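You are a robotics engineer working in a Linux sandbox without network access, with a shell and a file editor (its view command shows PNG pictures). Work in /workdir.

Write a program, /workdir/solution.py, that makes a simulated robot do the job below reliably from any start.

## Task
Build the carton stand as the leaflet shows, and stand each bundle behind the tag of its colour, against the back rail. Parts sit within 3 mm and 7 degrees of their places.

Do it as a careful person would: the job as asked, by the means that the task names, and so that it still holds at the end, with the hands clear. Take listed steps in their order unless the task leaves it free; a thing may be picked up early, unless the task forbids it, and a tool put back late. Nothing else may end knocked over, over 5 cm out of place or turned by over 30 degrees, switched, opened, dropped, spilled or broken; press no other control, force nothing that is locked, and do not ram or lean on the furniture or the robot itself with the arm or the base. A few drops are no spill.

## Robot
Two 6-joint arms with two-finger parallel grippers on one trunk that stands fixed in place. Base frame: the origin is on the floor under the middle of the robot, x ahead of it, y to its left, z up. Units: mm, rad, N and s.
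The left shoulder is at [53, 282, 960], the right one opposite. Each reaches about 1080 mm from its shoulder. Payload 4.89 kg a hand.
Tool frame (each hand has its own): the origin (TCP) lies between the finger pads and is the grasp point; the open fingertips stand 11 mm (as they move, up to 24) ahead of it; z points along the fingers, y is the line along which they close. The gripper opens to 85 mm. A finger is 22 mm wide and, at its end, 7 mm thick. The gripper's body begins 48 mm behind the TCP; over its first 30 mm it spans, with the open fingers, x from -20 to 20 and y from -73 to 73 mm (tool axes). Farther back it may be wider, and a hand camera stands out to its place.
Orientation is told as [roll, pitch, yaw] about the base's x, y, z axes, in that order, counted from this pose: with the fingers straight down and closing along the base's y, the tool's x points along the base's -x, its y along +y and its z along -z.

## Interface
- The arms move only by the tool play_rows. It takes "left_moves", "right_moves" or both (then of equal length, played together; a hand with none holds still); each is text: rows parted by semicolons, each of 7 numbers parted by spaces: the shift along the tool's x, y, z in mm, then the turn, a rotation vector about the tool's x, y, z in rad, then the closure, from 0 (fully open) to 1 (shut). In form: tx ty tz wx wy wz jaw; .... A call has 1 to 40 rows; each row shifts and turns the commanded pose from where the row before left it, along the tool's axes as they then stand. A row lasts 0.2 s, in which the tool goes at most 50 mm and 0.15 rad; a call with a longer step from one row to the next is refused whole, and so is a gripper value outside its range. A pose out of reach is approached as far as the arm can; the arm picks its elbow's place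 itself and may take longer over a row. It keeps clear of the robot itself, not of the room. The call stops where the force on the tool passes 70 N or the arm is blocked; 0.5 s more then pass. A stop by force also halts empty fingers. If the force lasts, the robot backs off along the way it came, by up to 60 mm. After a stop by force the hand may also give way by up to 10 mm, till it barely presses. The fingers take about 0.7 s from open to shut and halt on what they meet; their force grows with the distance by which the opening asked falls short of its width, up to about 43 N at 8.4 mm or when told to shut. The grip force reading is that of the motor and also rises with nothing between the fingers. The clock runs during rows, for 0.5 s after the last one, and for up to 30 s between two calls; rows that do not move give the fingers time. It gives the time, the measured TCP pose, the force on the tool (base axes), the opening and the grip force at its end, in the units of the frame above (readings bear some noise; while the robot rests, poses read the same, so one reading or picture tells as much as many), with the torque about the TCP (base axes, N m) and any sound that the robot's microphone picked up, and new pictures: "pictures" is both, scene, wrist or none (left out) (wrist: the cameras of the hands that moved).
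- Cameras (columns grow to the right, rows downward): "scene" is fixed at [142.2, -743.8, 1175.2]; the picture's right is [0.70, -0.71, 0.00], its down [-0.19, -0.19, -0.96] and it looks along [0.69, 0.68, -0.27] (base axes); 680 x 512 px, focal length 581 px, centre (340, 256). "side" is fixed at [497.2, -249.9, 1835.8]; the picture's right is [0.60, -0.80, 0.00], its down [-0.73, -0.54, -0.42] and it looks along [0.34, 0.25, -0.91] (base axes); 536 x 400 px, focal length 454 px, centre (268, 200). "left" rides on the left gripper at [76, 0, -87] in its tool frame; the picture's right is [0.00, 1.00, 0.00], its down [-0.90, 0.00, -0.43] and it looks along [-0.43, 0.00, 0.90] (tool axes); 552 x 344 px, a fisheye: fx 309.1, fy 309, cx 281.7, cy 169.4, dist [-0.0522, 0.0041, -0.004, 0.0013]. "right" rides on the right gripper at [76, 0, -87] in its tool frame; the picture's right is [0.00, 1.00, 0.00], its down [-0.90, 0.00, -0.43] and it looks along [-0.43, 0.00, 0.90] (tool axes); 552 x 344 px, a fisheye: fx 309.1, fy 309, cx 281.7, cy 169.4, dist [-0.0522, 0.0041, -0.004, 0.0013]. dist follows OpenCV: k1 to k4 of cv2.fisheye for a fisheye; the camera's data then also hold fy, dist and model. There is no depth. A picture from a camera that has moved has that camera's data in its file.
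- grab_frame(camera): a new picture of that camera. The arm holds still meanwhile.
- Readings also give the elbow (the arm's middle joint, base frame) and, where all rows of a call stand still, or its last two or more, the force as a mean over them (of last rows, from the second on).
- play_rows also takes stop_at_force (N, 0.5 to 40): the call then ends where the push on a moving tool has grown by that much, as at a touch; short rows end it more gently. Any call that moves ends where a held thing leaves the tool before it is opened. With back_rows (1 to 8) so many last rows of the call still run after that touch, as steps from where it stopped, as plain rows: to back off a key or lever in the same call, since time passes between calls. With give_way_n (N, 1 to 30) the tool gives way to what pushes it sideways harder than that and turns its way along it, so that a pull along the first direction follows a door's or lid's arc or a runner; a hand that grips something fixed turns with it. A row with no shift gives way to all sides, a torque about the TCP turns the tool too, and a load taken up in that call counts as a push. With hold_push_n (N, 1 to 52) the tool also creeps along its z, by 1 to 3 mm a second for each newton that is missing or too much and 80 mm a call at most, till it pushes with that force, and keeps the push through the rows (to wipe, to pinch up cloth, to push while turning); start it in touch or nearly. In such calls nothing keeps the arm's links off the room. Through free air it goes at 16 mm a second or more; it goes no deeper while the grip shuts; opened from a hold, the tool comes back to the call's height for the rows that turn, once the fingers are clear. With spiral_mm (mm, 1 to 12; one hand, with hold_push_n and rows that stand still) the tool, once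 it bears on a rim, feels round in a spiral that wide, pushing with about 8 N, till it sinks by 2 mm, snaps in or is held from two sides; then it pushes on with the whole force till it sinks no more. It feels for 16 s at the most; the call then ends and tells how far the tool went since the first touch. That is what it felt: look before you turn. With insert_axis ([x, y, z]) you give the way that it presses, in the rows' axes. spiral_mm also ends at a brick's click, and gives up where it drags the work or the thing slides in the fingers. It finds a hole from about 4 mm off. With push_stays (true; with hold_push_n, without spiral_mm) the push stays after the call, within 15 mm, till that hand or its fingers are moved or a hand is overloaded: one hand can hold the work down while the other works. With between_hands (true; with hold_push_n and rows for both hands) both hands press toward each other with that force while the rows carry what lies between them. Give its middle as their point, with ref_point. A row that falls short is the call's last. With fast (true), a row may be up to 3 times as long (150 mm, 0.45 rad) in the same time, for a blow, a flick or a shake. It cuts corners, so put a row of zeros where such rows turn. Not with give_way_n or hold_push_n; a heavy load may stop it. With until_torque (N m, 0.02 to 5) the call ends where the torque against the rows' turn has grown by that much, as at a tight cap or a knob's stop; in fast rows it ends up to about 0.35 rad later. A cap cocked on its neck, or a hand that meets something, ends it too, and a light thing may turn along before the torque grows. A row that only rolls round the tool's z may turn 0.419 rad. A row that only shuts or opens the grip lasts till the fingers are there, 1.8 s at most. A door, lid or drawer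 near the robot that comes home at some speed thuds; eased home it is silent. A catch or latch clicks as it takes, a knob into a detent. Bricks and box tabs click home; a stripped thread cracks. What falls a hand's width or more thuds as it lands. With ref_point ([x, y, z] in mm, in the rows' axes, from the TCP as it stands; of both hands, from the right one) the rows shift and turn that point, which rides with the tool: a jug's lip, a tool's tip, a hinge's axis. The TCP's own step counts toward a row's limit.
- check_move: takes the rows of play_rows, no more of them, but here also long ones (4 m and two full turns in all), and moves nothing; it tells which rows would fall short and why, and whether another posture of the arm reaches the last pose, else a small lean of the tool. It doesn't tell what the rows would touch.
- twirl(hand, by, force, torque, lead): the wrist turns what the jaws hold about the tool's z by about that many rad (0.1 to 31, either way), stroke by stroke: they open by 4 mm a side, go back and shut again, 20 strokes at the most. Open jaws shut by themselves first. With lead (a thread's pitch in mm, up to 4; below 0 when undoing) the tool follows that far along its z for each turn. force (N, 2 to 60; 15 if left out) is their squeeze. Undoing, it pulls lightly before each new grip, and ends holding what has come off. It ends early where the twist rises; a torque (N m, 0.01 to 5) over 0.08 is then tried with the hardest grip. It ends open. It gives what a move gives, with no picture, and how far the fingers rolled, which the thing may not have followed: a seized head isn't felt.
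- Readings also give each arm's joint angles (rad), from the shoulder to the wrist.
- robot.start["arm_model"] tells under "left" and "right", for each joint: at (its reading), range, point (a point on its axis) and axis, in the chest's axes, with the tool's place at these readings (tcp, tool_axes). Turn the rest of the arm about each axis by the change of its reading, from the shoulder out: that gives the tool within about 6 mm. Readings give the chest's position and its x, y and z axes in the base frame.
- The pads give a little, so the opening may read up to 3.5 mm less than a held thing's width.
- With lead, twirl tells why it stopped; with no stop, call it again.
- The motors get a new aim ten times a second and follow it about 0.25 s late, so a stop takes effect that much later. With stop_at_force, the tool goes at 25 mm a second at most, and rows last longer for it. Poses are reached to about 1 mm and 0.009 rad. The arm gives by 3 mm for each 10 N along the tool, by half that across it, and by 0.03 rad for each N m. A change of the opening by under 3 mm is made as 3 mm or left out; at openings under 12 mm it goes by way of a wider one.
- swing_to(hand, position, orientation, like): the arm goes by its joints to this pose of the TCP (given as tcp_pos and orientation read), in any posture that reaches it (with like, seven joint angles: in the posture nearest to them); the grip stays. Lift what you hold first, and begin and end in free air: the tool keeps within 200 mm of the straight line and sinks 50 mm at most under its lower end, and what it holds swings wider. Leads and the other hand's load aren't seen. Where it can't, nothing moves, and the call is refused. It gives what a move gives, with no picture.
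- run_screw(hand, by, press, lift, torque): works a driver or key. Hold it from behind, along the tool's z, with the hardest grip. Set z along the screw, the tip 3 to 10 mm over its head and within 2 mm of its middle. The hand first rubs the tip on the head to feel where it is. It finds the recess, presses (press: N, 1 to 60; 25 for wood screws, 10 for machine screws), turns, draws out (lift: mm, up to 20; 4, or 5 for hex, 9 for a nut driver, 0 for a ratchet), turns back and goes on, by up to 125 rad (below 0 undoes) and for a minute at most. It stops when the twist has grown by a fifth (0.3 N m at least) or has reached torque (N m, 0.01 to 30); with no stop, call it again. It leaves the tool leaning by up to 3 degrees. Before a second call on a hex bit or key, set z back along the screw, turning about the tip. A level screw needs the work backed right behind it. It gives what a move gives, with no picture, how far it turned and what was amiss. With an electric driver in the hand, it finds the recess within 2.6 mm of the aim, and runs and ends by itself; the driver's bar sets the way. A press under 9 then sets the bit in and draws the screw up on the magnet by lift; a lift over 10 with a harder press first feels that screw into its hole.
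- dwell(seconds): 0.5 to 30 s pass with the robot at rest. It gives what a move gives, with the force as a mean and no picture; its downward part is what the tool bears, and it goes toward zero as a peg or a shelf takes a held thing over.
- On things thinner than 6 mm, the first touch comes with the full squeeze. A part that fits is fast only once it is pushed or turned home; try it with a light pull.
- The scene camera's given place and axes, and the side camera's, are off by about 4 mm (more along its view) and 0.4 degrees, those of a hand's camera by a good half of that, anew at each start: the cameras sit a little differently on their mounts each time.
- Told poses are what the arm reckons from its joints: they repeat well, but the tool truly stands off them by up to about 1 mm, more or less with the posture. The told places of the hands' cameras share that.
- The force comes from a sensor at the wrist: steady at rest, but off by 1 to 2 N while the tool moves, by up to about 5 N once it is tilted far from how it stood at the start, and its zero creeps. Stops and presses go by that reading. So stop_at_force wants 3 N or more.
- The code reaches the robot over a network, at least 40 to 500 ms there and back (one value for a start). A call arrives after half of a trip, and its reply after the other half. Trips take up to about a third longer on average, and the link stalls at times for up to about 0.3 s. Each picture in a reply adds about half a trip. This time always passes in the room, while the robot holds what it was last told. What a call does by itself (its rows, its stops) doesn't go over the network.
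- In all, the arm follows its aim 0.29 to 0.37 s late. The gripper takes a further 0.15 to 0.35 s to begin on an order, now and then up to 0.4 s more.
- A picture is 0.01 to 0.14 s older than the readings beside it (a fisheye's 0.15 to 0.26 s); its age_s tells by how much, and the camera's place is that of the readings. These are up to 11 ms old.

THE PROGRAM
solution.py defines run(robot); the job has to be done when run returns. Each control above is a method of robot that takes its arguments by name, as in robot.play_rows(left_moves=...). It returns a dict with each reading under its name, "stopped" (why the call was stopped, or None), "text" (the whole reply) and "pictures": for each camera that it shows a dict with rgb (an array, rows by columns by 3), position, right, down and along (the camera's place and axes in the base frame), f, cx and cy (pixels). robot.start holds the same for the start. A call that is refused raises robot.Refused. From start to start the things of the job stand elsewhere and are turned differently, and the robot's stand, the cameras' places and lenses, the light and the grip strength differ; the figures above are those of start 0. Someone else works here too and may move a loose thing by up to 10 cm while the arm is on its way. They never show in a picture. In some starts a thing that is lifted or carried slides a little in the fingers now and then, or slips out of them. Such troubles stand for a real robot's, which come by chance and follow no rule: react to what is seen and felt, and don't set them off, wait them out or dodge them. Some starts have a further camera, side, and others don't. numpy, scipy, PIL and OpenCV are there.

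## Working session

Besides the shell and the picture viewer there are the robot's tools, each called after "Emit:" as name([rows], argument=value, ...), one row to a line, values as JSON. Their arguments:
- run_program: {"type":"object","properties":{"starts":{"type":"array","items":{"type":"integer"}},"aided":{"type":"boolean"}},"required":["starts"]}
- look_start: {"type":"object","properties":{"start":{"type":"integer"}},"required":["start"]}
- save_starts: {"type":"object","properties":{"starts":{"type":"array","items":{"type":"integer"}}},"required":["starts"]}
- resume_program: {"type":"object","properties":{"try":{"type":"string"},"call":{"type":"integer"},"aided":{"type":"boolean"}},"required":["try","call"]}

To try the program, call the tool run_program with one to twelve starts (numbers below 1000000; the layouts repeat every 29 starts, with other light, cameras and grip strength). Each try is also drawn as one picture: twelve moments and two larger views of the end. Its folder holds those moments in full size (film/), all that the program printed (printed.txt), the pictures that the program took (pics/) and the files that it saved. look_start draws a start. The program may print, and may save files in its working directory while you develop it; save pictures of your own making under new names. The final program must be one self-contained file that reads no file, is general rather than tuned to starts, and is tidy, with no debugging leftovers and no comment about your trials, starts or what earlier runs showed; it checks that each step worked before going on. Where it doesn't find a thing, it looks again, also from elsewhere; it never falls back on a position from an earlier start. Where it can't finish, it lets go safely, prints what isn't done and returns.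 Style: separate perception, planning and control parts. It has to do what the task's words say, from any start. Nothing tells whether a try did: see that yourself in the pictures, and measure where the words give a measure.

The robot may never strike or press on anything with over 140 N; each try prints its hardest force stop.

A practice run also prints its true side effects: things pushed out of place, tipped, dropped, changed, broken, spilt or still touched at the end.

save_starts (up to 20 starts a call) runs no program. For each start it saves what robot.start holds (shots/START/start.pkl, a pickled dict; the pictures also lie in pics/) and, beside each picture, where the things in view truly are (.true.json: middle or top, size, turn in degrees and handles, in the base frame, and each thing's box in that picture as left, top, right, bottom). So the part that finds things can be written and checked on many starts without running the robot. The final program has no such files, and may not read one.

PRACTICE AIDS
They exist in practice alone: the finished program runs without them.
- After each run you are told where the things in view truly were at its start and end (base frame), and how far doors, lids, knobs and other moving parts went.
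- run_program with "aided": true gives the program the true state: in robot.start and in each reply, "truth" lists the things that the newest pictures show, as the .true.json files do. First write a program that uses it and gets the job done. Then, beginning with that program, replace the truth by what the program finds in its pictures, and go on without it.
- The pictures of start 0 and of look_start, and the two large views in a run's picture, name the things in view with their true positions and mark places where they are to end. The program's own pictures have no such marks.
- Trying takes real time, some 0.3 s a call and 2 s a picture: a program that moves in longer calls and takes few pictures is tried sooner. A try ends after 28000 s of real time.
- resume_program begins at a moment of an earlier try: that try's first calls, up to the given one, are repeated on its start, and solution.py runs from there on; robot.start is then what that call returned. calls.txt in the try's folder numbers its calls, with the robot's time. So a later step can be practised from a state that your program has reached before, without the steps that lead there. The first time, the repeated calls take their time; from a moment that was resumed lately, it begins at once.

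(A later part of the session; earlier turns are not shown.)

```bash
cd /workdir; cat src/a_geometry.py src/b_kit.py src/c_robot.py
```

```text
"""Builds the carton stand as its leaflet shows and stands the four bundles in it.

The parts of the program, in order:
  geometry    poses, boxes, the kit as the leaflet gives it, the arm and the hand
  perception  finds the parts in the hand cameras' pictures and fits their shapes to the edges
  planning    chooses grasps, viewpoints and paths that are in reach and keep clear
  control     plays the planned motions on the robot
  job         takes the leaflet's steps in order and checks each one
Units are mm, rad and N. A pose is a 4 x 4 matrix in the robot's base frame.
"""
import itertools
from collections import namedtuple
from functools import lru_cache

import cv2
import numpy as np
from scipy.spatial.transform import Rotation

# ======================================================================================
# Geometry
# ======================================================================================

X, Y, Z = np.eye(3)
DEG = np.pi / 180
HANDS = ("left", "right")


def unit(v):
    return v / (np.linalg.norm(v, axis=-1, keepdims=True) + 1e-12)


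def turn(rotvec):
    return cv2.Rodrigues(np.asarray(rotvec, float))[0]


def rotvec_of(rotation):
    return Rotation.from_matrix(rotation).as_rotvec()


def pose(position=(0, 0, 0), rotation=np.eye(3)):
    matrix = np.eye(4)
    matrix[:3, :3], matrix[:3, 3] = rotation, position
    return matrix


def inverse(a):
    return pose(-a[:3, :3].T @ a[:3, 3], a[:3, :3].T)


def apply(a, points):
    return np.asarray(points, float) @ a[:3, :3].T + a[:3, 3]


def shifted(a, shift):
    return pose(a[:3, 3] + shift, a[:3, :3])


def nudged(a, twist):
    """The pose shifted by twist[:3] and turned about its own origin by twist[3:]."""
    return pose(a[:3, 3] + twist[:3], turn(twist[3:]) @ a[:3, :3])


def twist_between(a, b):
    return np.r_[b[:3, 3] - a[:3, 3], rotvec_of(b[:3, :3] @ a[:3, :3].T)]


def gap_between(a, b):
    """The distance and the angle between two poses."""
    twist = twist_between(a, b)
    return np.linalg.norm(twist[:3]), np.linalg.norm(twist[3:])


def between(a, b, share):
    return nudged(a, share * twist_between(a, b))


def frame(y_axis, z_axis):
    """The rotation with this z axis whose y axis lies nearest to the given one."""
    x_axis = unit(np.cross(y_axis, z_axis))
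    return np.column_stack([x_axis, np.cross(unit(z_axis), x_axis), unit(z_axis)])


class Boxes:
    """A set of oriented boxes."""

    def __init__(self, centres=(), halves=(), axes=None):
        self.centres = np.array(centres, float).reshape(-1, 3)
        self.halves = np.array(halves, float).reshape(-1, 3)
        self.axes = np.tile(np.eye(3), (len(self.centres), 1, 1)) if axes is None else axes

    @staticmethod
    def spanning(*spans):
        """Boxes along the axes, each given as (x0, x1, y0, y1, z0, z1)."""
        spans = np.array(spans, float).reshape(-1, 3, 2)
        return Boxes(spans.mean(2), abs(spans[..., 1] - spans[..., 0]) / 2)

    @staticmethod
    def bar(a, b, across, width, thickness):
        """One box from a to b, of this width along the direction across."""
        a, b = np.array(a, float), np.array(b, float)
        halves = [thickness / 2, width / 2, np.linalg.norm(b - a) / 2]
        return Boxes((a + b) / 2, halves, frame(across, b - a)[None])

    @staticmethod
    def joined(sets):
        sets = [Boxes(), *sets]
        return Boxes(*(np.concatenate([getattr(s, name) for s in sets]) for name in ("centres", "halves", "axes")))

    def at(self, where):
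        return Boxes(apply(where, self.centres), self.halves, where[:3, :3] @ self.axes)

    def grown(self, by):
        return Boxes(self.centres, self.halves + by, self.axes)

    def only(self, keep):
        return Boxes(self.centres[keep], self.halves[keep], self.axes[keep])

    def corners(self):
        signs = np.array(list(itertools.product((-1, 1), repeat=3)))
        return self.centres[:, None] + (signs * self.halves[:, None]) @ self.axes.transpose(0, 2, 1)

    def extents(self):
        return np.einsum("bij,bj->bi", abs(self.axes), self.halves)

    def hides(self, eye, points):
        """Which points have a box between them and the eye."""
        low, high = np.vstack([points, eye]).min(0), np.vstack([points, eye]).max(0)
        extents = self.extents()
        near = self.only(((self.centres + extents > low) & (self.centres - extents < high)).all(1))
        start = (eye - near.centres)[:, None] @ near.axes
        way = (points - eye) @ near.axes + 1e-9
        first, second = (-near.halves[:, None] - start) / way, (near.halves[:, None] - start) / way
        enter, leave = np.minimum(first, second).max(2), np.maximum(first, second).min(2)
        return ((enter < leave) & (enter < 1) & (leave > 0)).any(0)

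    def distance_to(self, other, enough=25.0):
        """The least gap between these boxes and the other's along a separating axis; below 0 they overlap."""
        apart = abs(self.centres[:, None] - other.centres) - self.extents()[:, None] - other.extents()
        i, j = np.nonzero(apart.max(2, initial=-np.inf) < enough)
        if not len(i):
            return enough
        a, b = self.axes[i].transpose(0, 2, 1), other.axes[j].transpose(0, 2, 1)
        crossed = np.cross(a[:, :, None], b[:, None]).reshape(-1, 9, 3)
        axes = unit(np.concatenate([a, b, crossed], 1) + 1e-6 * Z).transpose(0, 2, 1)
        gaps = (abs((other.centres[j] - self.centres[i])[:, None] @ axes)
                - self.halves[i, None] @ abs(a @ axes) - other.halves[j, None] @ abs(b @ axes))
        return min(enough, gaps.max(2).min())


# ---- The kit -------------------------------------------------------------------------
# Each part's origin is the middle of its foot, the base's the middle of its top. As built,
# x points from the tags to the back rail, y to the left and z up.

BASE_HALF, BASE_THICKNESS = 125.0, 22.0
HOLE_ROWS, HOLE_COLUMNS, HOLE_RADIUS, HOLE_DEPTH = (-20.0, 70.0), (104.0, 52.0, 0.0, -52.0, -104.0), 3.4, 20.0
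SLOT_ROW, SLOT_HALF, SLOT_DEPTH = -106.0, (3.5, 17.5), 20.0
PIN_ROW, PIN_OFFSET, PIN_RADIUS, PIN_HEIGHT = 112.0, 80.0, 4.0, 18.0
HOOP_HALF_SPAN, HOOP_BAR, HOOP_BEND, WIRE_RADIUS = 45.0, 83.0, 14.0, 2.8
RAIL_SIZE, RAIL_HOLE_RADIUS = (18.0, 240.0, 28.0), 4.5
TAG_SIZE = (6.0, 34.0, 50.0)
BUNDLE_THICKNESS, BAND_AT, BAND_WIDTH = 34.0, 0.28, 22.0
BAYS = {"green": 78.0, "blue": 26.0, "orange": -26.0, "red": -78.0}
BUNDLE_SIZES = {"green": (125.0, 100.0), "blue": (145.0, 110.0), "orange": (165.0, 122.0), "red": (185.0, 136.0)}
ENTRY_DEPTH = {"hoop": HOLE_DEPTH, "rail": PIN_HEIGHT, "tag": SLOT_DEPTH, "bundle": 0.0}
HOLDER_FLOOR = 4.0  # over the board: where hoops and tags stand in their holders
HOLDER_PIECES = {"hoop": (-65, 65, -25, 25, -HOLDER_FLOOR, 20), "tag": (-24, 24, -32, 32, -HOLDER_FLOOR, 14)}
BOARD_THICKNESS = 8.0
TALLEST = 160.0  # nothing of the kit stands higher over the board

FLAT, WIRE, TIP = range(3)


class Shape:
    """What a part looks like: boxes for its body, and points on the edges that a camera can see."""

    def __init__(self, kind, tint, boxes, symmetric=True):
        self.kind, self.tint, self.boxes, self.symmetric = kind, tint, boxes, symmetric
        self.faces, self.wires, self._samples = [], [], []

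    def _edge(self, point, along, outward, normal=(0, 0, 0), beside=(0, 0, 0), form=FLAT, tint=None, depth=np.inf):
        """An edge point of a face with this normal, which reaches depth back from it and may go on into a face beside."""
        self._samples.append((point, along, outward, normal, beside, form, tint or self.tint, depth))

    def rectangle(self, centre, half_a, half_b, folds=(False, False), opening=False, tint=None, spacing=4.0):
        """A face of the part's tint, or an opening in one; its normal is half_a x half_b.

        folds tells, for the sides at +-half_a and +-half_b, whether the tint goes on round the corner.
        """
        centre, normal = np.array(centre, float), unit(np.cross(half_a, half_b))
        corners = centre + np.array([half_a + half_b, half_a - half_b, -half_a - half_b, half_b - half_a])
        if not opening:
            self.faces.append((corners, normal))
        for out, along, fold in ((half_a, half_b, folds[0]), (half_b, half_a, folds[1])):
            count = max(2, round(2 * np.linalg.norm(along) / spacing))
            for side, step in itertools.product((1, -1), (np.arange(count) + 0.5) * 2 / count - 1):
                outward = side * unit(out)
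                self._edge(centre + side * out + step * along, unit(along), -outward if opening else outward,
                           normal, outward * fold, tint=tint, depth=np.inf if fold else 2 * np.linalg.norm(out))

    def hole(self, centre, radius, normal=Z, tint=None):
        angles = np.arange(10) * 2 * np.pi / 10
        spokes = np.outer(np.cos(angles), X) + np.outer(np.sin(angles), Y)
        for spoke in spokes:
            self._edge(centre + radius * spoke, np.cross(normal, spoke), -spoke, normal, tint=tint, depth=2 * radius)

    def block(self, centre, half, open_along_x=False, spacing=4.0):
        """A box in the part's tint; without its two ends along x it is a band."""
        for axis, side in itertools.product(range(int(open_along_x), 3), (1, -1)):
            a, b = (axis + 1) % 3, (axis + 2) % 3
            folds = tuple(not (open_along_x and k == 0) for k in (a, b))
            self.rectangle(centre + side * half[axis] * np.eye(3)[axis], side * half[a] * np.eye(3)[a],
                           half[b] * np.eye(3)[b], folds, spacing=spacing)

    def wire(self, path, spacing=4.0):
        """A round wire along the path, with round ends."""
        for a, b in zip(path, path[1:]):
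            self.wires.append(np.array([a, b]))
            count = max(1, round(np.linalg.norm(b - a) / spacing))
            for side, step in itertools.product((1, -1), (np.arange(count) + 0.5) / count):
                self._edge(a + step * (b - a), side * unit(b - a), (0, 0, 0), form=WIRE)
        for end, inner in ((path[0], path[1]), (path[-1], path[-2])):
            for _ in range(3):
                self._edge(end, (0, 0, 0), unit(end - inner), form=TIP)

    def finished(self):
        columns = [np.array(column) for column in zip(*self._samples)]
        self.points, self.along, self.outward, self.normals, self.beside, self.forms, self.tints, self.depths = columns
        corners = self.boxes.corners().reshape(-1, 3)
        self.middle = (corners.min(0) + corners.max(0)) / 2
        return self


def standing_box(size):
    return Boxes(Z * size[2] / 2, np.array(size) / 2)


def base_shape():
    pins = [(PIN_ROW - PIN_RADIUS, PIN_ROW + PIN_RADIUS, y - PIN_RADIUS, y + PIN_RADIUS, 0, PIN_HEIGHT)
            for y in (PIN_OFFSET, -PIN_OFFSET)]
    plate = (-BASE_HALF, BASE_HALF, -BASE_HALF, BASE_HALF, -BASE_THICKNESS, 0)
    shape = Shape("base", "yellow", Boxes.spanning(plate, *pins), symmetric=False)
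    shape.rectangle((0, 0, 0), BASE_HALF * X, BASE_HALF * Y, spacing=12.0)
    for x, y in itertools.product(HOLE_ROWS, HOLE_COLUMNS):
        shape.hole(np.array([x, y, 0]), HOLE_RADIUS, tint="bright")
    for y in BAYS.values():
        shape.rectangle((SLOT_ROW, y, 0), SLOT_HALF[0] * X, SLOT_HALF[1] * Y, opening=True, tint="bright", spacing=5.0)
    return shape.finished()


def hoop_shape():
    bar, r = HOOP_BAR, WIRE_RADIUS
    half = [np.array([HOOP_HALF_SPAN, 0, 3.0])]
    for angle in np.linspace(0, np.pi / 2, 5):
        half.append(np.array([HOOP_HALF_SPAN - HOOP_BEND * (1 - np.cos(angle)), 0, bar - HOOP_BEND * (1 - np.sin(angle))]))
    path = half + [point * [-1, 1, 1] for point in half[::-1]]
    outline = [path[0] - r * Z, path[1], path[5], path[6], path[10], path[11] - r * Z]
    shape = Shape("hoop", "dark", Boxes.joined(Boxes.bar(a, b, Y, 2 * r, 2 * r) for a, b in zip(outline, outline[1:])))
    shape.wire(path)
    return shape.finished()


def rail_shape():
    shape = Shape("rail", "grey", standing_box(RAIL_SIZE))
    shape.block(Z * RAIL_SIZE[2] / 2, np.array(RAIL_SIZE) / 2, spacing=6.0)
    for y, (z, normal) in itertools.product((PIN_OFFSET, -PIN_OFFSET), ((RAIL_SIZE[2], Z), (0, -Z))):
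        shape.hole(np.array([0, y, z]), RAIL_HOLE_RADIUS, normal, tint="bright")
    return shape.finished()


def tag_shape(colour):
    shape = Shape("tag", colour, standing_box(TAG_SIZE), symmetric=False)
    shape.block(Z * TAG_SIZE[2] / 2, np.array(TAG_SIZE) / 2, spacing=2.5)
    return shape.finished()


def bundle_shape(colour):
    length, height = BUNDLE_SIZES[colour]
    shape = Shape("bundle", colour, standing_box((length, BUNDLE_THICKNESS, height)))
    for side in (1, -1):
        shape.block(np.array([side * BAND_AT * length, 0, height / 2]),
                    np.array([BAND_WIDTH, BUNDLE_THICKNESS, height]) / 2, open_along_x=True)
    return shape.finished()


class Part:
    """One thing of the kit and where it was last seen."""

    def __init__(self, name, shape, places=()):
        self.name, self.shape, self.kind = name, shape, shape.kind
        self.places = places  # where the leaflet lets it go, in the base's frame
        self.pose = None
        self.level = None  # the height of what it rests on
        self.goal = None  # the place that it is being taken to
        self.seat = None  # its pose in the base's frame, once it has been put there
        self.holder = Boxes()  # the piece of the holder that it stands or stood in

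    def boxes(self):
        return self.shape.boxes.at(self.pose)

    def middle(self):
        return apply(self.pose, self.shape.middle)


def either_way(position):
    return [pose(position), pose(position, turn(np.pi * Z))]


def kit_parts():
    """The base, and the parts of each further step of the leaflet."""
    hole_pairs = [place for y in HOLE_COLUMNS for place in either_way((np.mean(HOLE_ROWS), y, -HOLE_DEPTH))]
    hoops = [Part(f"hoop {n + 1}", hoop_shape(), hole_pairs) for n in range(len(HOLE_COLUMNS))]
    rail = Part("back rail", rail_shape(), either_way((PIN_ROW, 0, 0)))
    tags = [Part(f"{colour} tag", tag_shape(colour), [pose((SLOT_ROW, y, -SLOT_DEPTH))]) for colour, y in BAYS.items()]
    bundles = [Part(f"{colour} bundle", bundle_shape(colour),
                    either_way((PIN_ROW - (RAIL_SIZE[0] + BUNDLE_SIZES[colour][0]) / 2, y, 0)))
               for colour, y in BAYS.items()]
    return Part("base", base_shape()), hoops, rail, tags, bundles


# ---- The arm and the hand ------------------------------------------------------------

SHOULDERS = {"left": np.array([60.0, 420.0, 960.0]), "right": np.array([60.0, -420.0, 960.0])}
UPPER_ARM, FOREARM, WRIST_LINK, WRIST_TO_TCP = 425.0, 392.0, 100.0, 242.0
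WRIST_INSET, FOREARM_INSET = 134.0, 7.0
FINGERS_DOWN = np.diag([-1.0, 1.0, -1.0])
FULL_GAP = 85.0
CAMERA_ON_TOOL = pose((76, 0, -87), np.column_stack([Y, unit(np.array([-0.902, 0, -0.431])),
                                                     unit(np.array([-0.431, 0, 0.902]))]))

Posture = namedtuple("Posture", "stretch bend roll joints")


def posture(hand, tool):
    """How the arm stands, elbow up, for a pose of its tool.

    stretch is the distance that the upper arm and the forearm span, bend the sine of the middle
    wrist joint, roll the last joint's angle, joints the points from the elbow to the gripper.
    """
    inward = -1.0 if hand == "left" else 1.0
    pointing = tool[:3, 2]
    centre = tool[:3, 3] - WRIST_TO_TCP * pointing - SHOULDERS[hand]
    heading = np.arctan2(centre[1], centre[0]) - inward * np.arcsin(min(1.0, WRIST_INSET / np.hypot(*centre[:2])))
    ahead = np.array([np.cos(heading), np.sin(heading), 0])
    aside = np.array([-ahead[1], ahead[0], 0])
    link = np.array([-pointing[2] * aside[1], pointing[2] * aside[0], pointing[0] * aside[1] - pointing[1] * aside[0]])
    bend = np.linalg.norm(link)
    link = link / (bend + 1e-9)
    wrist = centre - WRIST_LINK * link
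    stretch = np.hypot(wrist @ ahead, wrist[2])
    cosine = (stretch ** 2 + UPPER_ARM ** 2 - FOREARM ** 2) / (2 * stretch * UPPER_ARM)
    rise = np.arctan2(wrist[2], wrist @ ahead) + np.arccos(np.clip(cosine, -1, 1))
    elbow = UPPER_ARM * (np.cos(rise) * ahead + np.sin(rise) * Z) + inward * FOREARM_INSET * aside
    joints = [elbow, wrist - inward * (WRIST_INSET - FOREARM_INSET) * aside, wrist, centre, centre + 130 * pointing]
    roll = np.arctan2(link @ tool[:3, 1], -link @ tool[:3, 0])
    return Posture(stretch, bend, roll, np.array(joints) + SHOULDERS[hand])


def arm_boxes(hand, tool):
    joints = posture(hand, tool).joints
    bars = [Boxes.bar(a - 40 * unit(b - a), b + 40 * unit(b - a), unit(np.cross(b - a, Z + 0.01 * X)), 84, 84)
            for a, b in zip(joints[:3], joints[1:4])]
    return Boxes.joined(bars + [Boxes.spanning((-38, 38, -38, 38, -300, -160)).at(tool)])


def fingertip(gap):
    """How far the fingertips stand ahead of the TCP at this opening."""
    return 24.3 - 57.5 * (1 - np.sqrt(1 - ((gap / 2 - 5.5) / 57.5) ** 2))


@lru_cache(maxsize=None)
def gripper_boxes(gap):
    """The gripper in its tool frame, for an opening in whole mm; the last two boxes are the camera's."""
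    tip, inner = fingertip(gap), gap / 2
    elbow_y, elbow_z = np.interp(gap, (0, 43, 85), (57, 62, 63)), np.interp(gap, (0, 43, 85), (-65, -77, -90))
    parts = []
    for s in (1, -1):
        parts += [Boxes.spanning((-11, 11, s * inner, s * (inner + 7.5), tip - 38, tip),
                                 (-10, 10, s * (inner + 7.5), s * (inner + 13.5), tip - 41, tip - 5.5),
                                 (-15, 15, s * (inner + 1), s * (inner + 31), tip - 54, tip - 42)),
                  Boxes.bar((0, s * (inner + 26), tip - 47), (0, s * elbow_y, elbow_z), X, 27, 12),
                  Boxes.bar((0, s * (inner + 8), tip - 52), (0, s * 13, -77), X, 39, 13),
                  Boxes.bar((0, s * (elbow_y + 6), elbow_z), (0, s * 30, -84), X, 27, 16)]
    parts += [Boxes.spanning((-19, 19, -26, 26, -103, -49), (-19, 19, -42, 42, -103, -70),
                             (-36, 36, -36, 36, -160, -103), (-55, -31, -19, 19, -121, -84)),
              Boxes.bar((38, 0, -123), (70, 0, -109), Y, 16, 9),
              Boxes([0, 0, -12], [20, 13, 13]).at(CAMERA_ON_TOOL)]
    return Boxes.joined(parts)


def body_boxes(hand, tool, gap, with_camera=True):
    gripper = gripper_boxes(round(gap))
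    gripper = gripper if with_camera else gripper.only(slice(0, -2))
    return Boxes.joined([gripper.at(tool), arm_boxes(hand, tool)])


class Arm:
    """Where an arm stands, what it holds and how its camera truly sits on it."""

    def __init__(self, hand):
        self.hand, self.tool, self.gap, self.force = hand, None, FULL_GAP, np.zeros(3)
        self.held, self.held_width, self.in_hand = None, None, None  # the part, and its pose in the tool frame
        self.lens, self.camera_fix = None, np.eye(4)

    def boxes(self, with_camera=True):
        return body_boxes(self.hand, self.tool, self.gap, with_camera)

    def load(self):
        return self.held.shape.boxes.at(self.in_hand) if self.held else Boxes()


# ---- The scene -----------------------------------------------------------------------

class Scene:
    """All that is known of the bench: the parts, the arms and the room that is left alone."""

    def __init__(self):
        self.arms = {hand: Arm(hand) for hand in HANDS}
        self.base, self.hoops, self.rail, self.tags, self.bundles = kit_parts()
        self.parts = [self.base, *self.hoops, self.rail, *self.tags, *self.bundles]
        self.fence = Boxes()

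    def other(self, arm):
        return next(other for other in self.arms.values() if other is not arm)

    def located(self):
        return [part for part in self.parts if part.pose is not None]

    def solids(self, without=()):
        return Boxes.joined([part.boxes() for part in self.located() if part not in without]
                            + [part.holder for part in self.parts])

    def set_base(self, where):
        self.base.pose = where
        for part in self.parts:
            if part.seat is not None:
                part.pose = where @ part.seat

    def fence_in(self, unsure=False):
        """Leaves the room over the kit free; if unsure where the parts are, only the room over the tallest."""
        level = self.base.level
        corners = self.solids().corners().reshape(-1, 3)
        (_, right, _), (far, left, _) = corners.min(0), corners.max(0)
        floor = level + (TALLEST if unsure else 0)
        ground = Boxes.spanning((0, 2000, -2000, 2000, 0, floor), (0, 2000, left + 90, 2000, 0, level + TALLEST),
                                (0, 2000, -2000, right - 90, 0, level + TALLEST))
        leaflet = Boxes.spanning((0, 300, -2000, 2000, 0, 320)).at(pose((far + 25, 0, level), turn(25 * DEG * Y)))
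        self.fence = Boxes.joined([ground, leaflet])
```

```bash
cd /workdir; cat src/d_perception.py
```

```text
# ======================================================================================
# Perception
# ======================================================================================

# For each tint: the mix of red, green and blue that is high on it, and the least step that counts as an edge.
TINTS = {"yellow": ((0.6, 0.4, -1.0), 7.0), "bright": ((0.5, 0.5, 0.0), 12.0), "dark": ((-1.3, 0.0, 0.3), 12.0),
         "grey": ((-1.0, 0.0, 1.1), 7.0), "red": ((1.0, -1.25, 0.0), 8.0), "orange": ((1.0, -1.2, 0.0), 6.0),
         "green": ((-1.0, 1.0, 0.0), 9.0), "blue": ((-1.0, 0.0, 1.0), 10.0)}
HUES = {"yellow": (43, 10), "red": (2, 11), "orange": (25, 7), "green": (130, 35), "blue": (220, 25)}

# How far a fit may move a pose, as standard deviations of its twist.
STILL = np.array([0.8, 0.8, 0.5, 0.003, 0.003, 0.012])
RESTING = np.array([5, 5, 1.0, 0.006, 0.006, 0.1])
AT_ANY_HEIGHT = np.array([30, 30, 30, 0.005, 0.005, 0.2])
GRIPPED = np.array([4, 4, 4, 0.08, 0.08, 0.08])
ARM_ERROR = np.array([0.6, 0.6, 0.6, 0.001, 0.001, 0.001])
MOUNT_ERROR = np.array([3, 3, 4, 0.006, 0.006, 0.006])
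GLOOM = 45.0  # where the picture is darker, a missing edge tells nothing
BLOOM = 0.5  # pixels by which a whole outline may look too wide or too narrow
NEAR, FAR = (2, 1.5, 1), (10, 6, 4, 2.5, 1.5, 1)  # how far edges are looked for, round by round, in mm


class Lens:
    """A camera's projection, in its own axes: right, down, along."""

    def __init__(self, picture):
        self.focal = np.array([picture["f"], picture.get("fy", picture["f"])])
        self.centre = np.array([picture["cx"], picture["cy"]])
        self.terms = np.r_[np.asarray(picture["dist"], float)[::-1], 1.0]
        self.size = np.array(picture["rgb"].shape[1::-1])

    def project(self, points):
        radius = np.hypot(points[..., 0], points[..., 1]) + 1e-9
        angle = np.minimum(np.arctan2(radius, points[..., 2]), 1.4)
        scale = angle * np.polyval(self.terms, angle ** 2) / radius
        return points[..., :2] * scale[..., None] * self.focal + self.centre

    def shows(self, pixels, border=4):
        return ((pixels > border) & (pixels < self.size - 1 - border)).all(-1)


class View:
    """One picture of a hand camera, with the camera's pose and the robot's own parts in its way."""

    def __init__(self, picture, arm, arms):
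        self.hand, self.lens = arm.hand, Lens(picture)
        axes = frame(np.array(picture["down"], float), np.array(picture["along"], float))
        self.pose = pose(picture["position"], axes) @ arm.camera_fix
        self.blind = Boxes.joined(other.boxes(with_camera=other is not arm) for other in arms)
        rgb = cv2.GaussianBlur(np.asarray(picture["rgb"], np.float32), (0, 0), 0.6)
        self.rgb = rgb * (150 / max(np.percentile(rgb[..., 1], 90), 30))
        self._channels, self._likeness = {}, {}

    def project(self, points):
        return self.lens.project(apply(inverse(self.pose), points))

    def channel(self, tint):
        if tint not in self._channels:
            self._channels[tint] = self.rgb @ np.float32(TINTS[tint][0])
        return self._channels[tint]

    def likeness(self, tint):
        """From 0 to about 1: how much each pixel looks like the tint."""
        if tint not in self._likeness:
            hue, _, value = cv2.split(cv2.cvtColor(cv2.GaussianBlur(self.rgb, (0, 0), 0.8), cv2.COLOR_RGB2HSV))
            if tint in HUES:
                middle, width = HUES[tint]
                saturation = np.ptp(self.rgb, axis=2) / (value + 15)
                like = np.exp(-0.5 * (((hue - middle + 180) % 360 - 180) / width) ** 2) * (saturation - 0.15) / 0.4
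                if tint in ("red", "orange"):
                    like *= np.clip((self.channel(tint) / (value + 15) - 0.02) / 0.15, 0, 1)
            elif tint == "grey":
                like = (2 * self.rgb[..., 2] - self.rgb[..., 0] - 60) / 100
            else:
                like = (cv2.morphologyEx(self.channel(tint), cv2.MORPH_TOPHAT, np.ones((17, 17))) - 15) / 60
            self._likeness[tint] = np.clip(like, 0, 1).astype(np.float32)
        return self._likeness[tint]


def sample(image, pixels):
    pixels = np.asarray(pixels, np.float32)
    return cv2.remap(image, pixels[..., 0], pixels[..., 1], cv2.INTER_LINEAR, borderMode=cv2.BORDER_REPLICATE)


Outline = namedtuple("Outline", "index points pixels tangent across slope")


def outline(lens, camera, shape, where, blockers):
    """The shape's edge points that the camera sees.

    tangent and across are the edge's directions in the picture, slope is how far the point's
    picture moves across the edge, outward, as the point shifts.
    """
    eye, rotation, to_camera = camera[:3, 3], where[:3, :3], inverse(camera)
    points = apply(where, shape.points)
    along, outward = shape.along @ rotation.T, shape.outward @ rotation.T
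    sight = unit(points - eye)
    wire, tip = shape.forms == WIRE, shape.forms == TIP
    outward[wire] = unit(np.cross(along[wire], sight[wire]))
    along[tip] = unit(np.cross(outward[tip], sight[tip]))
    outward[tip] = np.cross(sight[tip], along[tip])
    points[wire | tip] += WIRE_RADIUS * outward[wire | tip]
    pixels = lens.project(apply(to_camera, points))
    facing = -np.einsum("ij,ij->i", shape.normals @ rotation.T, sight)
    beside = -np.einsum("ij,ij->i", shape.beside @ rotation.T, sight)
    seen = (wire | tip | ((facing > 0) & (beside <= 0))) & (np.linalg.norm(np.cross(along, sight), axis=1) > 0.3)
    index = np.flatnonzero(seen & lens.shows(pixels))
    hiding = Boxes.joined([blockers.grown(1.2), shape.boxes.at(where).grown(-1.0)])
    index = index[~hiding.hides(eye, points[index])]
    points, pixels = points[index], pixels[index]
    motion = (lens.project(apply(to_camera, points[:, None] + 0.1 * np.eye(3))) - pixels[:, None]) / 0.1
    tangent = unit(np.einsum("nji,nj->ni", motion, along[index]))
    across = tangent[:, ::-1] * [1, -1]
    across *= np.sign(np.einsum("ni,nji,nj->n", across, motion, outward[index]))[:, None]
    slope = np.einsum("ni,nji->nj", across, motion)
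    wide = np.einsum("nj,nj->n", slope, outward[index]) * shape.depths[index] > 2.5
    return Outline(*(column[wide] for column in (index, points, pixels, tangent, across, slope)))


Edges = namedtuple("Edges", "points slope miss found scale")


def find_edges(view, camera, shape, where, blockers, reach):
    """Looks across each visible edge of the shape, reach mm to both sides, for that edge in the picture.

    For each edge point: miss is how many pixels farther out the edge was found, found whether
    it was, and scale the pixels that 1 mm takes.
    """
    index, points, pixels, tangent, across, slope = outline(view.lens, camera, shape, where, blockers)
    if not len(index):
        return Edges(points, slope, np.zeros(0), np.zeros(0, bool), np.zeros(0))
    scale = np.linalg.norm(slope, axis=1)
    span = np.clip(reach * scale, 2.0, 30.0)
    steps = np.arange(-np.ceil(span.max()) - 1.5, np.ceil(span.max()) + 1.6, 0.5)
    line = pixels[:, None] + steps[:, None] * across[:, None]
    profile, least = np.zeros(line.shape[:2]), np.zeros(len(index))
    for tint in set(shape.tints[index]):
        rows = shape.tints[index] == tint
        profile[rows] = np.mean([sample(view.channel(tint), line[rows] + k * tangent[rows, None]) for k in (-1, 0, 1)], 0)
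        least[rows] = TINTS[tint][1]
    drop, steps = profile[:, :-4] - profile[:, 4:], steps[2:-2]
    peaks = (drop[:, 1:-1] >= drop[:, :-2]) & (drop[:, 1:-1] > drop[:, 2:]) & (abs(steps[1:-1]) <= span[:, None])
    worth = np.where(peaks, drop[:, 1:-1] * np.exp(-0.5 * (steps[1:-1] / (0.8 * span[:, None])) ** 2), 0)
    best, rows = worth.argmax(1) + 1, np.arange(len(index))
    before, top, after = (drop[rows, best + k] for k in (-1, 0, 1))
    miss = steps[best] + np.clip(0.25 * (after - before) / np.maximum(2 * top - before - after, 1e-6), -0.25, 0.25)
    found = (worth.max(1) > 0) & (top > least)
    lit = sample(view.rgb, pixels[:, None] + np.array([-2.5, 2.5])[:, None] * across[:, None]).max((1, 2)) > GLOOM
    return Edges(*(column[found | lit] for column in (points, slope, miss, found, scale)))


def lever(edges, origin):
    """How each edge point's picture moves with a twist about the origin."""
    return np.hstack([edges.slope, np.cross(edges.points - origin, edges.slope)])


def support_of(rows, hits, leeway):
    """How well the edges that were found bear out a pose, from 0 to 1.

    It is their share of all visible edges, but less where those that tell of some one way of
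    moving are missing, as the ends are for a rail that has slid along its length.
    """
    rows = rows / (np.linalg.norm(rows[:, :3], axis=1, keepdims=True) + 1e-9) * leeway / leeway[0]
    found, visible = (some.T @ some + 2 * np.eye(6) for some in (rows[hits], rows))
    return min(hits.sum() / max(len(hits), 1), 0.3 + np.linalg.eigvals(np.linalg.solve(visible, found)).real.min())


Fit = namedtuple("Fit", "pose support count spread")


def fit(views, items, others, reaches, mounts=None):
    """Fits the poses of shapes to the edges in the views, all together; gives a Fit for each.

    items are (shape, first guess, leeway) and others the boxes that may hide them. Each view's own
    pose gives by the arm's error. With mounts, a dict, the cameras' true places on the hands are
    fitted too and entered there. count is the number of visible edge points, spread the standard
    deviation of the pose's twist.
    """
    hands = sorted({view.hand for view in views}) if mounts is not None else []
    leeway = np.concatenate([item[2] for item in items] + [ARM_ERROR] * len(views) + [MOUNT_ERROR] * len(hands))
    state = np.zeros((len(leeway) // 6, 6))
    for reach in (*reaches, None):
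        poses = [nudged(item[1], twist) for item, twist in zip(items, state)]
        normal, pull = np.diag(leeway ** -2.0), -state.ravel() / leeway ** 2
        levers, hits = [[] for _ in items], [[] for _ in items]
        for (v, view), (i, (shape, _, _)) in itertools.product(enumerate(views, len(items)), enumerate(items)):
            m = len(items) + len(views) + hands.index(view.hand) if hands else None
            camera = nudged(view.pose @ nudged(np.eye(4), state[m]) if hands else view.pose, state[v])
            rest = [item[0].boxes.at(where) for k, (item, where) in enumerate(zip(items, poses)) if k != i]
            edges = find_edges(view, camera, shape, poses[i], Boxes.joined([others, view.blind, *rest]), reach or 1)
            levers[i].append(lever(edges, poses[i][:3, 3]))
            hits[i].append(edges.found & (abs(edges.miss) < np.maximum(0.8 * edges.scale, 1.2)))
            rows = np.zeros((len(edges.miss), *state.shape))
            rows[:, i], rows[:, v] = levers[i][-1], -lever(edges, camera[:3, 3])
            if hands:
                rows[:, m] = rows[:, v] @ np.kron(np.eye(2), camera[:3, :3])
            rows = rows.reshape(len(rows), state.size)
            width = np.maximum(0.4 * (reach or 1) * edges.scale, 0.8)
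            weight = edges.found / (1 + (edges.miss / width) ** 2) ** 2
            weighted = rows.T * weight
            weighted -= np.outer(weighted.sum(1), weight) / (weight.sum() + BLOOM ** -2)
            normal += weighted @ rows
            pull += weighted @ edges.miss
        if reach:
            state += np.linalg.solve(normal, pull).reshape(-1, 6)
    if hands:
        mounts.update({hand: nudged(np.eye(4), twist) for hand, twist in zip(hands, state[-len(hands):])})
    spread = np.sqrt(np.diag(np.linalg.inv(normal))).reshape(-1, 6)
    return [Fit(poses[i], support_of(np.vstack(levers[i]), np.concatenate(hits[i]), item[2]), sum(map(len, hits[i])), spread[i])
            for i, item in enumerate(items)]


def top_pattern(shape, rest, heading, cell):
    """The shape from above as a template that sums to zero, and the height of what it shows."""
    rotation = turn(heading * Z) @ rest
    tops = [corners @ rotation.T for corners, normal in shape.faces if (rotation @ normal)[2] > 0.9]
    wires = [ends @ rotation.T for ends in shape.wires]
    height = max(piece[:, 2].max() for piece in tops + wires)
    rim = 50 if shape.kind == "base" else 10
    half = int((np.linalg.norm(shape.boxes.corners().reshape(-1, 3) @ rest[:2].T, axis=1).max() + 1.5 * rim) / cell)
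    inside, body = np.zeros((2, 2 * half + 1, 2 * half + 1), np.uint8)

    def pixels(points):
        return np.round((points[:, :2] / cell + half) * 16).astype(np.int32)

    for corners in tops:
        cv2.fillConvexPoly(inside, pixels(corners), 1, shift=4)
    for ends in wires:
        if ends[:, 2].min() > height - 2:
            cv2.polylines(inside, [pixels(ends)], False, 1, max(1, int(2 * WIRE_RADIUS / cell) - 1), shift=4)
    for corners in shape.boxes.corners():
        cv2.fillConvexPoly(body, cv2.convexHull(pixels(corners @ rotation.T)), 1, shift=4)
    ring = int(rim / cell) * 2 + 1
    outside = cv2.dilate(body, np.ones((ring, ring), np.uint8)) * (1 - inside)
    return (inside / inside.sum() - outside / outside.sum()).astype(np.float32), height


def search(views, shape, rest, level, area, count, others=Boxes()):
    """First guesses at the shape's pose, best first, where it lies turned by rest on a top at this level.

    area is (x0, x1, y0, y1). The views are laid flat at the height of the shape's top and compared
    with its pattern at every heading.
    """
    cell = {"base": 4.0, "rail": 3.0, "bundle": 3.0}.get(shape.kind, 2.0)
    origin_z = level - (shape.boxes.corners().reshape(-1, 3) @ rest[2]).min()
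    template, height = top_pattern(shape, rest, 0, cell)
    pad = len(template) // 2
    xs, ys = (np.arange(low - pad * cell, high + pad * cell, cell) for low, high in (area[:2], area[2:]))
    plane = np.stack([*np.meshgrid(xs, ys), np.full((len(ys), len(xs)), origin_z + height)], -1)
    total, weights = np.zeros((2, *plane.shape[:2]), np.float32)
    for view in views:
        pixels = view.project(plane)
        coarse, hiding = plane[::4, ::4], Boxes.joined([view.blind, others]).grown(1.2)
        hidden = np.array([hiding.hides(view.pose[:3, 3], row) for row in coarse], np.float32)
        clear = cv2.resize(hidden, plane.shape[1::-1]) < 0.1
        weight = view.lens.shows(pixels) * clear * (300 / np.linalg.norm(plane - view.pose[:3, 3], axis=2)) ** 2
        total += weight * sample(view.likeness(shape.tint), pixels)
        weights += weight
    flat = (total + 0.03 * total.sum() / max(weights.sum(), 1e-6)) / (weights + 0.03)
    step = {"base": 5, "rail": 3, "tag": 12}.get(shape.kind, 6) * DEG
    upright = rest[2, 2] > 0.9
    headings = np.arange(0, np.pi / 2 if shape.kind == "base" else np.pi if upright else 2 * np.pi, step)
    scores = np.array([cv2.matchTemplate(flat.astype(np.float32), top_pattern(shape, rest, heading, cell)[0], cv2.TM_CCORR)
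                       for heading in headings])
    best, which = scores.max(0), scores.argmax(0)
    guesses = []
    while len(guesses) < count and best.max() > 0.08:
        row, column = np.unravel_index(best.argmax(), best.shape)
        rotation = turn(headings[which[row, column]] * Z) @ rest
        guesses.append(pose((xs[column + pad], ys[row + pad], origin_z), rotation))
        cv2.circle(best, (int(column), int(row)), int(14 / cell), 0, -1)
    return guesses


def resting(shape, where, level):
    """The nearest pose in which the shape lies flat on a top at this level."""
    axis = np.argmax(abs(where[2, :3]))
    up = where[:3, axis] * np.sign(where[2, axis])
    flat = pose(where[:3, 3], turn(unit(np.cross(up, Z)) * np.arccos(min(up[2], 1))) @ where[:3, :3])
    return shifted(flat, (level - shape.boxes.at(flat).corners()[..., 2].min()) * Z)


def convincing(result):
    return result.count >= 30 and result.support >= 0.68


def holder_at(part, where, level):
    """The piece of holder round a part that stands at this pose."""
    if part.kind not in HOLDER_PIECES or where[2, 2] < 0.9:
        return Boxes()
    return Boxes.spanning(HOLDER_PIECES[part.kind]).at(resting(part.shape, where, level))


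def clearest(views, shape, where, blockers):
    """The few views that show the shape at this pose best."""
    def shown(view):
        return np.linalg.norm(outline(view.lens, view.pose, shape, where, Boxes.joined([blockers, view.blind])).slope)

    return sorted(views, key=shown)[-4:]


def fit_resting(scene, part, views, guess, level, leeway=RESTING, reaches=FAR):
    """Fits a part that rests on a top at this level."""
    others = Boxes.joined([scene.solids(without=[part]), holder_at(part, guess, level)])
    guess = resting(part.shape, guess, level)
    return fit(clearest(views, part.shape, guess, others), [(part.shape, guess, leeway)], others, reaches)[0]


def note_resting(scene, part, where, level):
    part.pose, part.level, part.holder = resting(part.shape, where, level), level, holder_at(part, where, level)
    if part is scene.base:
        scene.set_base(part.pose)


def track(scene, part, views):
    """Brings a resting part's pose up to date; False where the views show that it is no longer there."""
    result = fit_resting(scene, part, views, part.pose, part.level, STILL, NEAR)
    if result.count < 30:
        return True
    if result.support < 0.8:
        wider = fit_resting(scene, part, views, part.pose, part.level)
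        result = wider if convincing(wider) and wider.support > result.support + 0.1 else result
    if convincing(result):
        note_resting(scene, part, result.pose, part.level)
    return convincing(result)


def locate_base(scene, views, levels, area):
    """Searches the area for the base, on a top near one of these levels; tells whether it was found."""
    base, fits = scene.base, []
    others = Boxes.joined(part.boxes() for part in scene.located() if part is not base and part.seat is None)
    for level in levels:
        for guess in search(views, base.shape, np.eye(3), level, area, 1, others):
            rough = fit(views, [(base.shape, guess, AT_ANY_HEIGHT)], others, (16, 12, 8, 6))[0].pose
            for quarter in range(4):
                turned = rough @ pose(rotation=turn(quarter * np.pi / 2 * Z))
                built = Boxes.joined([others] + [part.shape.boxes.at(turned @ part.seat)
                                                 for part in scene.parts if part.seat is not None])
                fits += fit(views, [(base.shape, turned, AT_ANY_HEIGHT)], built, FAR[1:])
    best = max(filter(convincing, fits), key=lambda result: result.support, default=None)
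    if best is None or best.support < 0.8:
        return False
    note_resting(scene, base, best.pose, base.level or best.pose[2, 3] - BASE_THICKNESS)
    return True


def calibrate(scene, views):
    """Finds how the cameras truly sit on the hands, from views of the base, and puts the views right."""
    base, mounts = scene.base, {}
    result = fit(views, [(base.shape, base.pose, AT_ANY_HEIGHT)], scene.solids(without=[base]),
                 (8, 6, 4, 3, 2, 1.5, 1), mounts)[0]
    for view in views:
        view.pose = view.pose @ mounts[view.hand]
    for hand, mount in mounts.items():
        scene.arms[hand].camera_fix = scene.arms[hand].camera_fix @ mount
    note_resting(scene, base, result.pose, result.pose[2, 3] - BASE_THICKNESS)


def locate(scene, parts, views, area):
    """Searches the area for these parts, which look alike, as they stand on the board or in their holder."""
    def taken():
        return Boxes.joined(part.boxes().grown(2) for part in scene.located())

    def accept(result):
        if waiting and shape.boxes.at(result.pose).distance_to(taken()) > -4:
            note_resting(scene, waiting.pop(0), result.pose, level)

    shape, waiting, doubtful = parts[0].shape, list(parts), []
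    level = scene.base.level + (HOLDER_FLOOR if shape.kind in HOLDER_PIECES else 0)
    for guess in search(views, shape, np.eye(3), level, area, 30 if shape.kind == "hoop" else 8, taken()):
        if waiting and shape.boxes.at(guess).distance_to(taken()) > -6:
            facing_robot = guess if guess[0, 0] > 0 else guess @ pose(rotation=turn(np.pi * Z))
            result = fit_resting(scene, waiting[0], views, facing_robot, level)
            if result.support > 0.8 and result.count > 100:
                accept(result)
            elif convincing(result) and result.count > 60:
                doubtful.append(result)
    for result in sorted(doubtful, key=lambda result: -result.support * result.count ** 0.25):
        accept(result)


def take_stock(scene, fresh, views):
    """Checks the resting parts against the fresh views, and searches all the views for those that are missing."""
    held = [arm.held for arm in scene.arms.values()]
    for part in scene.located():
        if part.seat is None and part not in held and not track(scene, part, fresh) and part is not scene.base:
            part.pose, part.holder = None, Boxes()
    x, y = scene.base.pose[:2, 3]
    groups = [[part] for part in (*scene.bundles[::-1], scene.rail)] + [scene.hoops]
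    for step in (groups, [[tag] for tag in scene.tags]):
        known = -1
        while known < len(scene.located()) and (step is groups or all(part.pose is not None for part in scene.bundles)):
            known = len(scene.located())
            for group in step:
                missing = [part for part in group if part.pose is None]
                if missing:
                    locate(scene, missing, views, (x - 330, x + 230, y - 560, y + 560))


def fit_on_base(scene, part, views, guess):
    """Fits a part over or on the base together with the base; gives its pose in the base's frame, or None."""
    base = scene.base
    items = [(base.shape, base.pose, RESTING), (part.shape, guess, GRIPPED)]
    on_bench, result = fit(views, items, scene.solids(without=[base, part]), FAR)
    if not (convincing(on_bench) and convincing(result)):
        return None
    note_resting(scene, base, on_bench.pose, base.level)
    return inverse(on_bench.pose) @ result.pose
```

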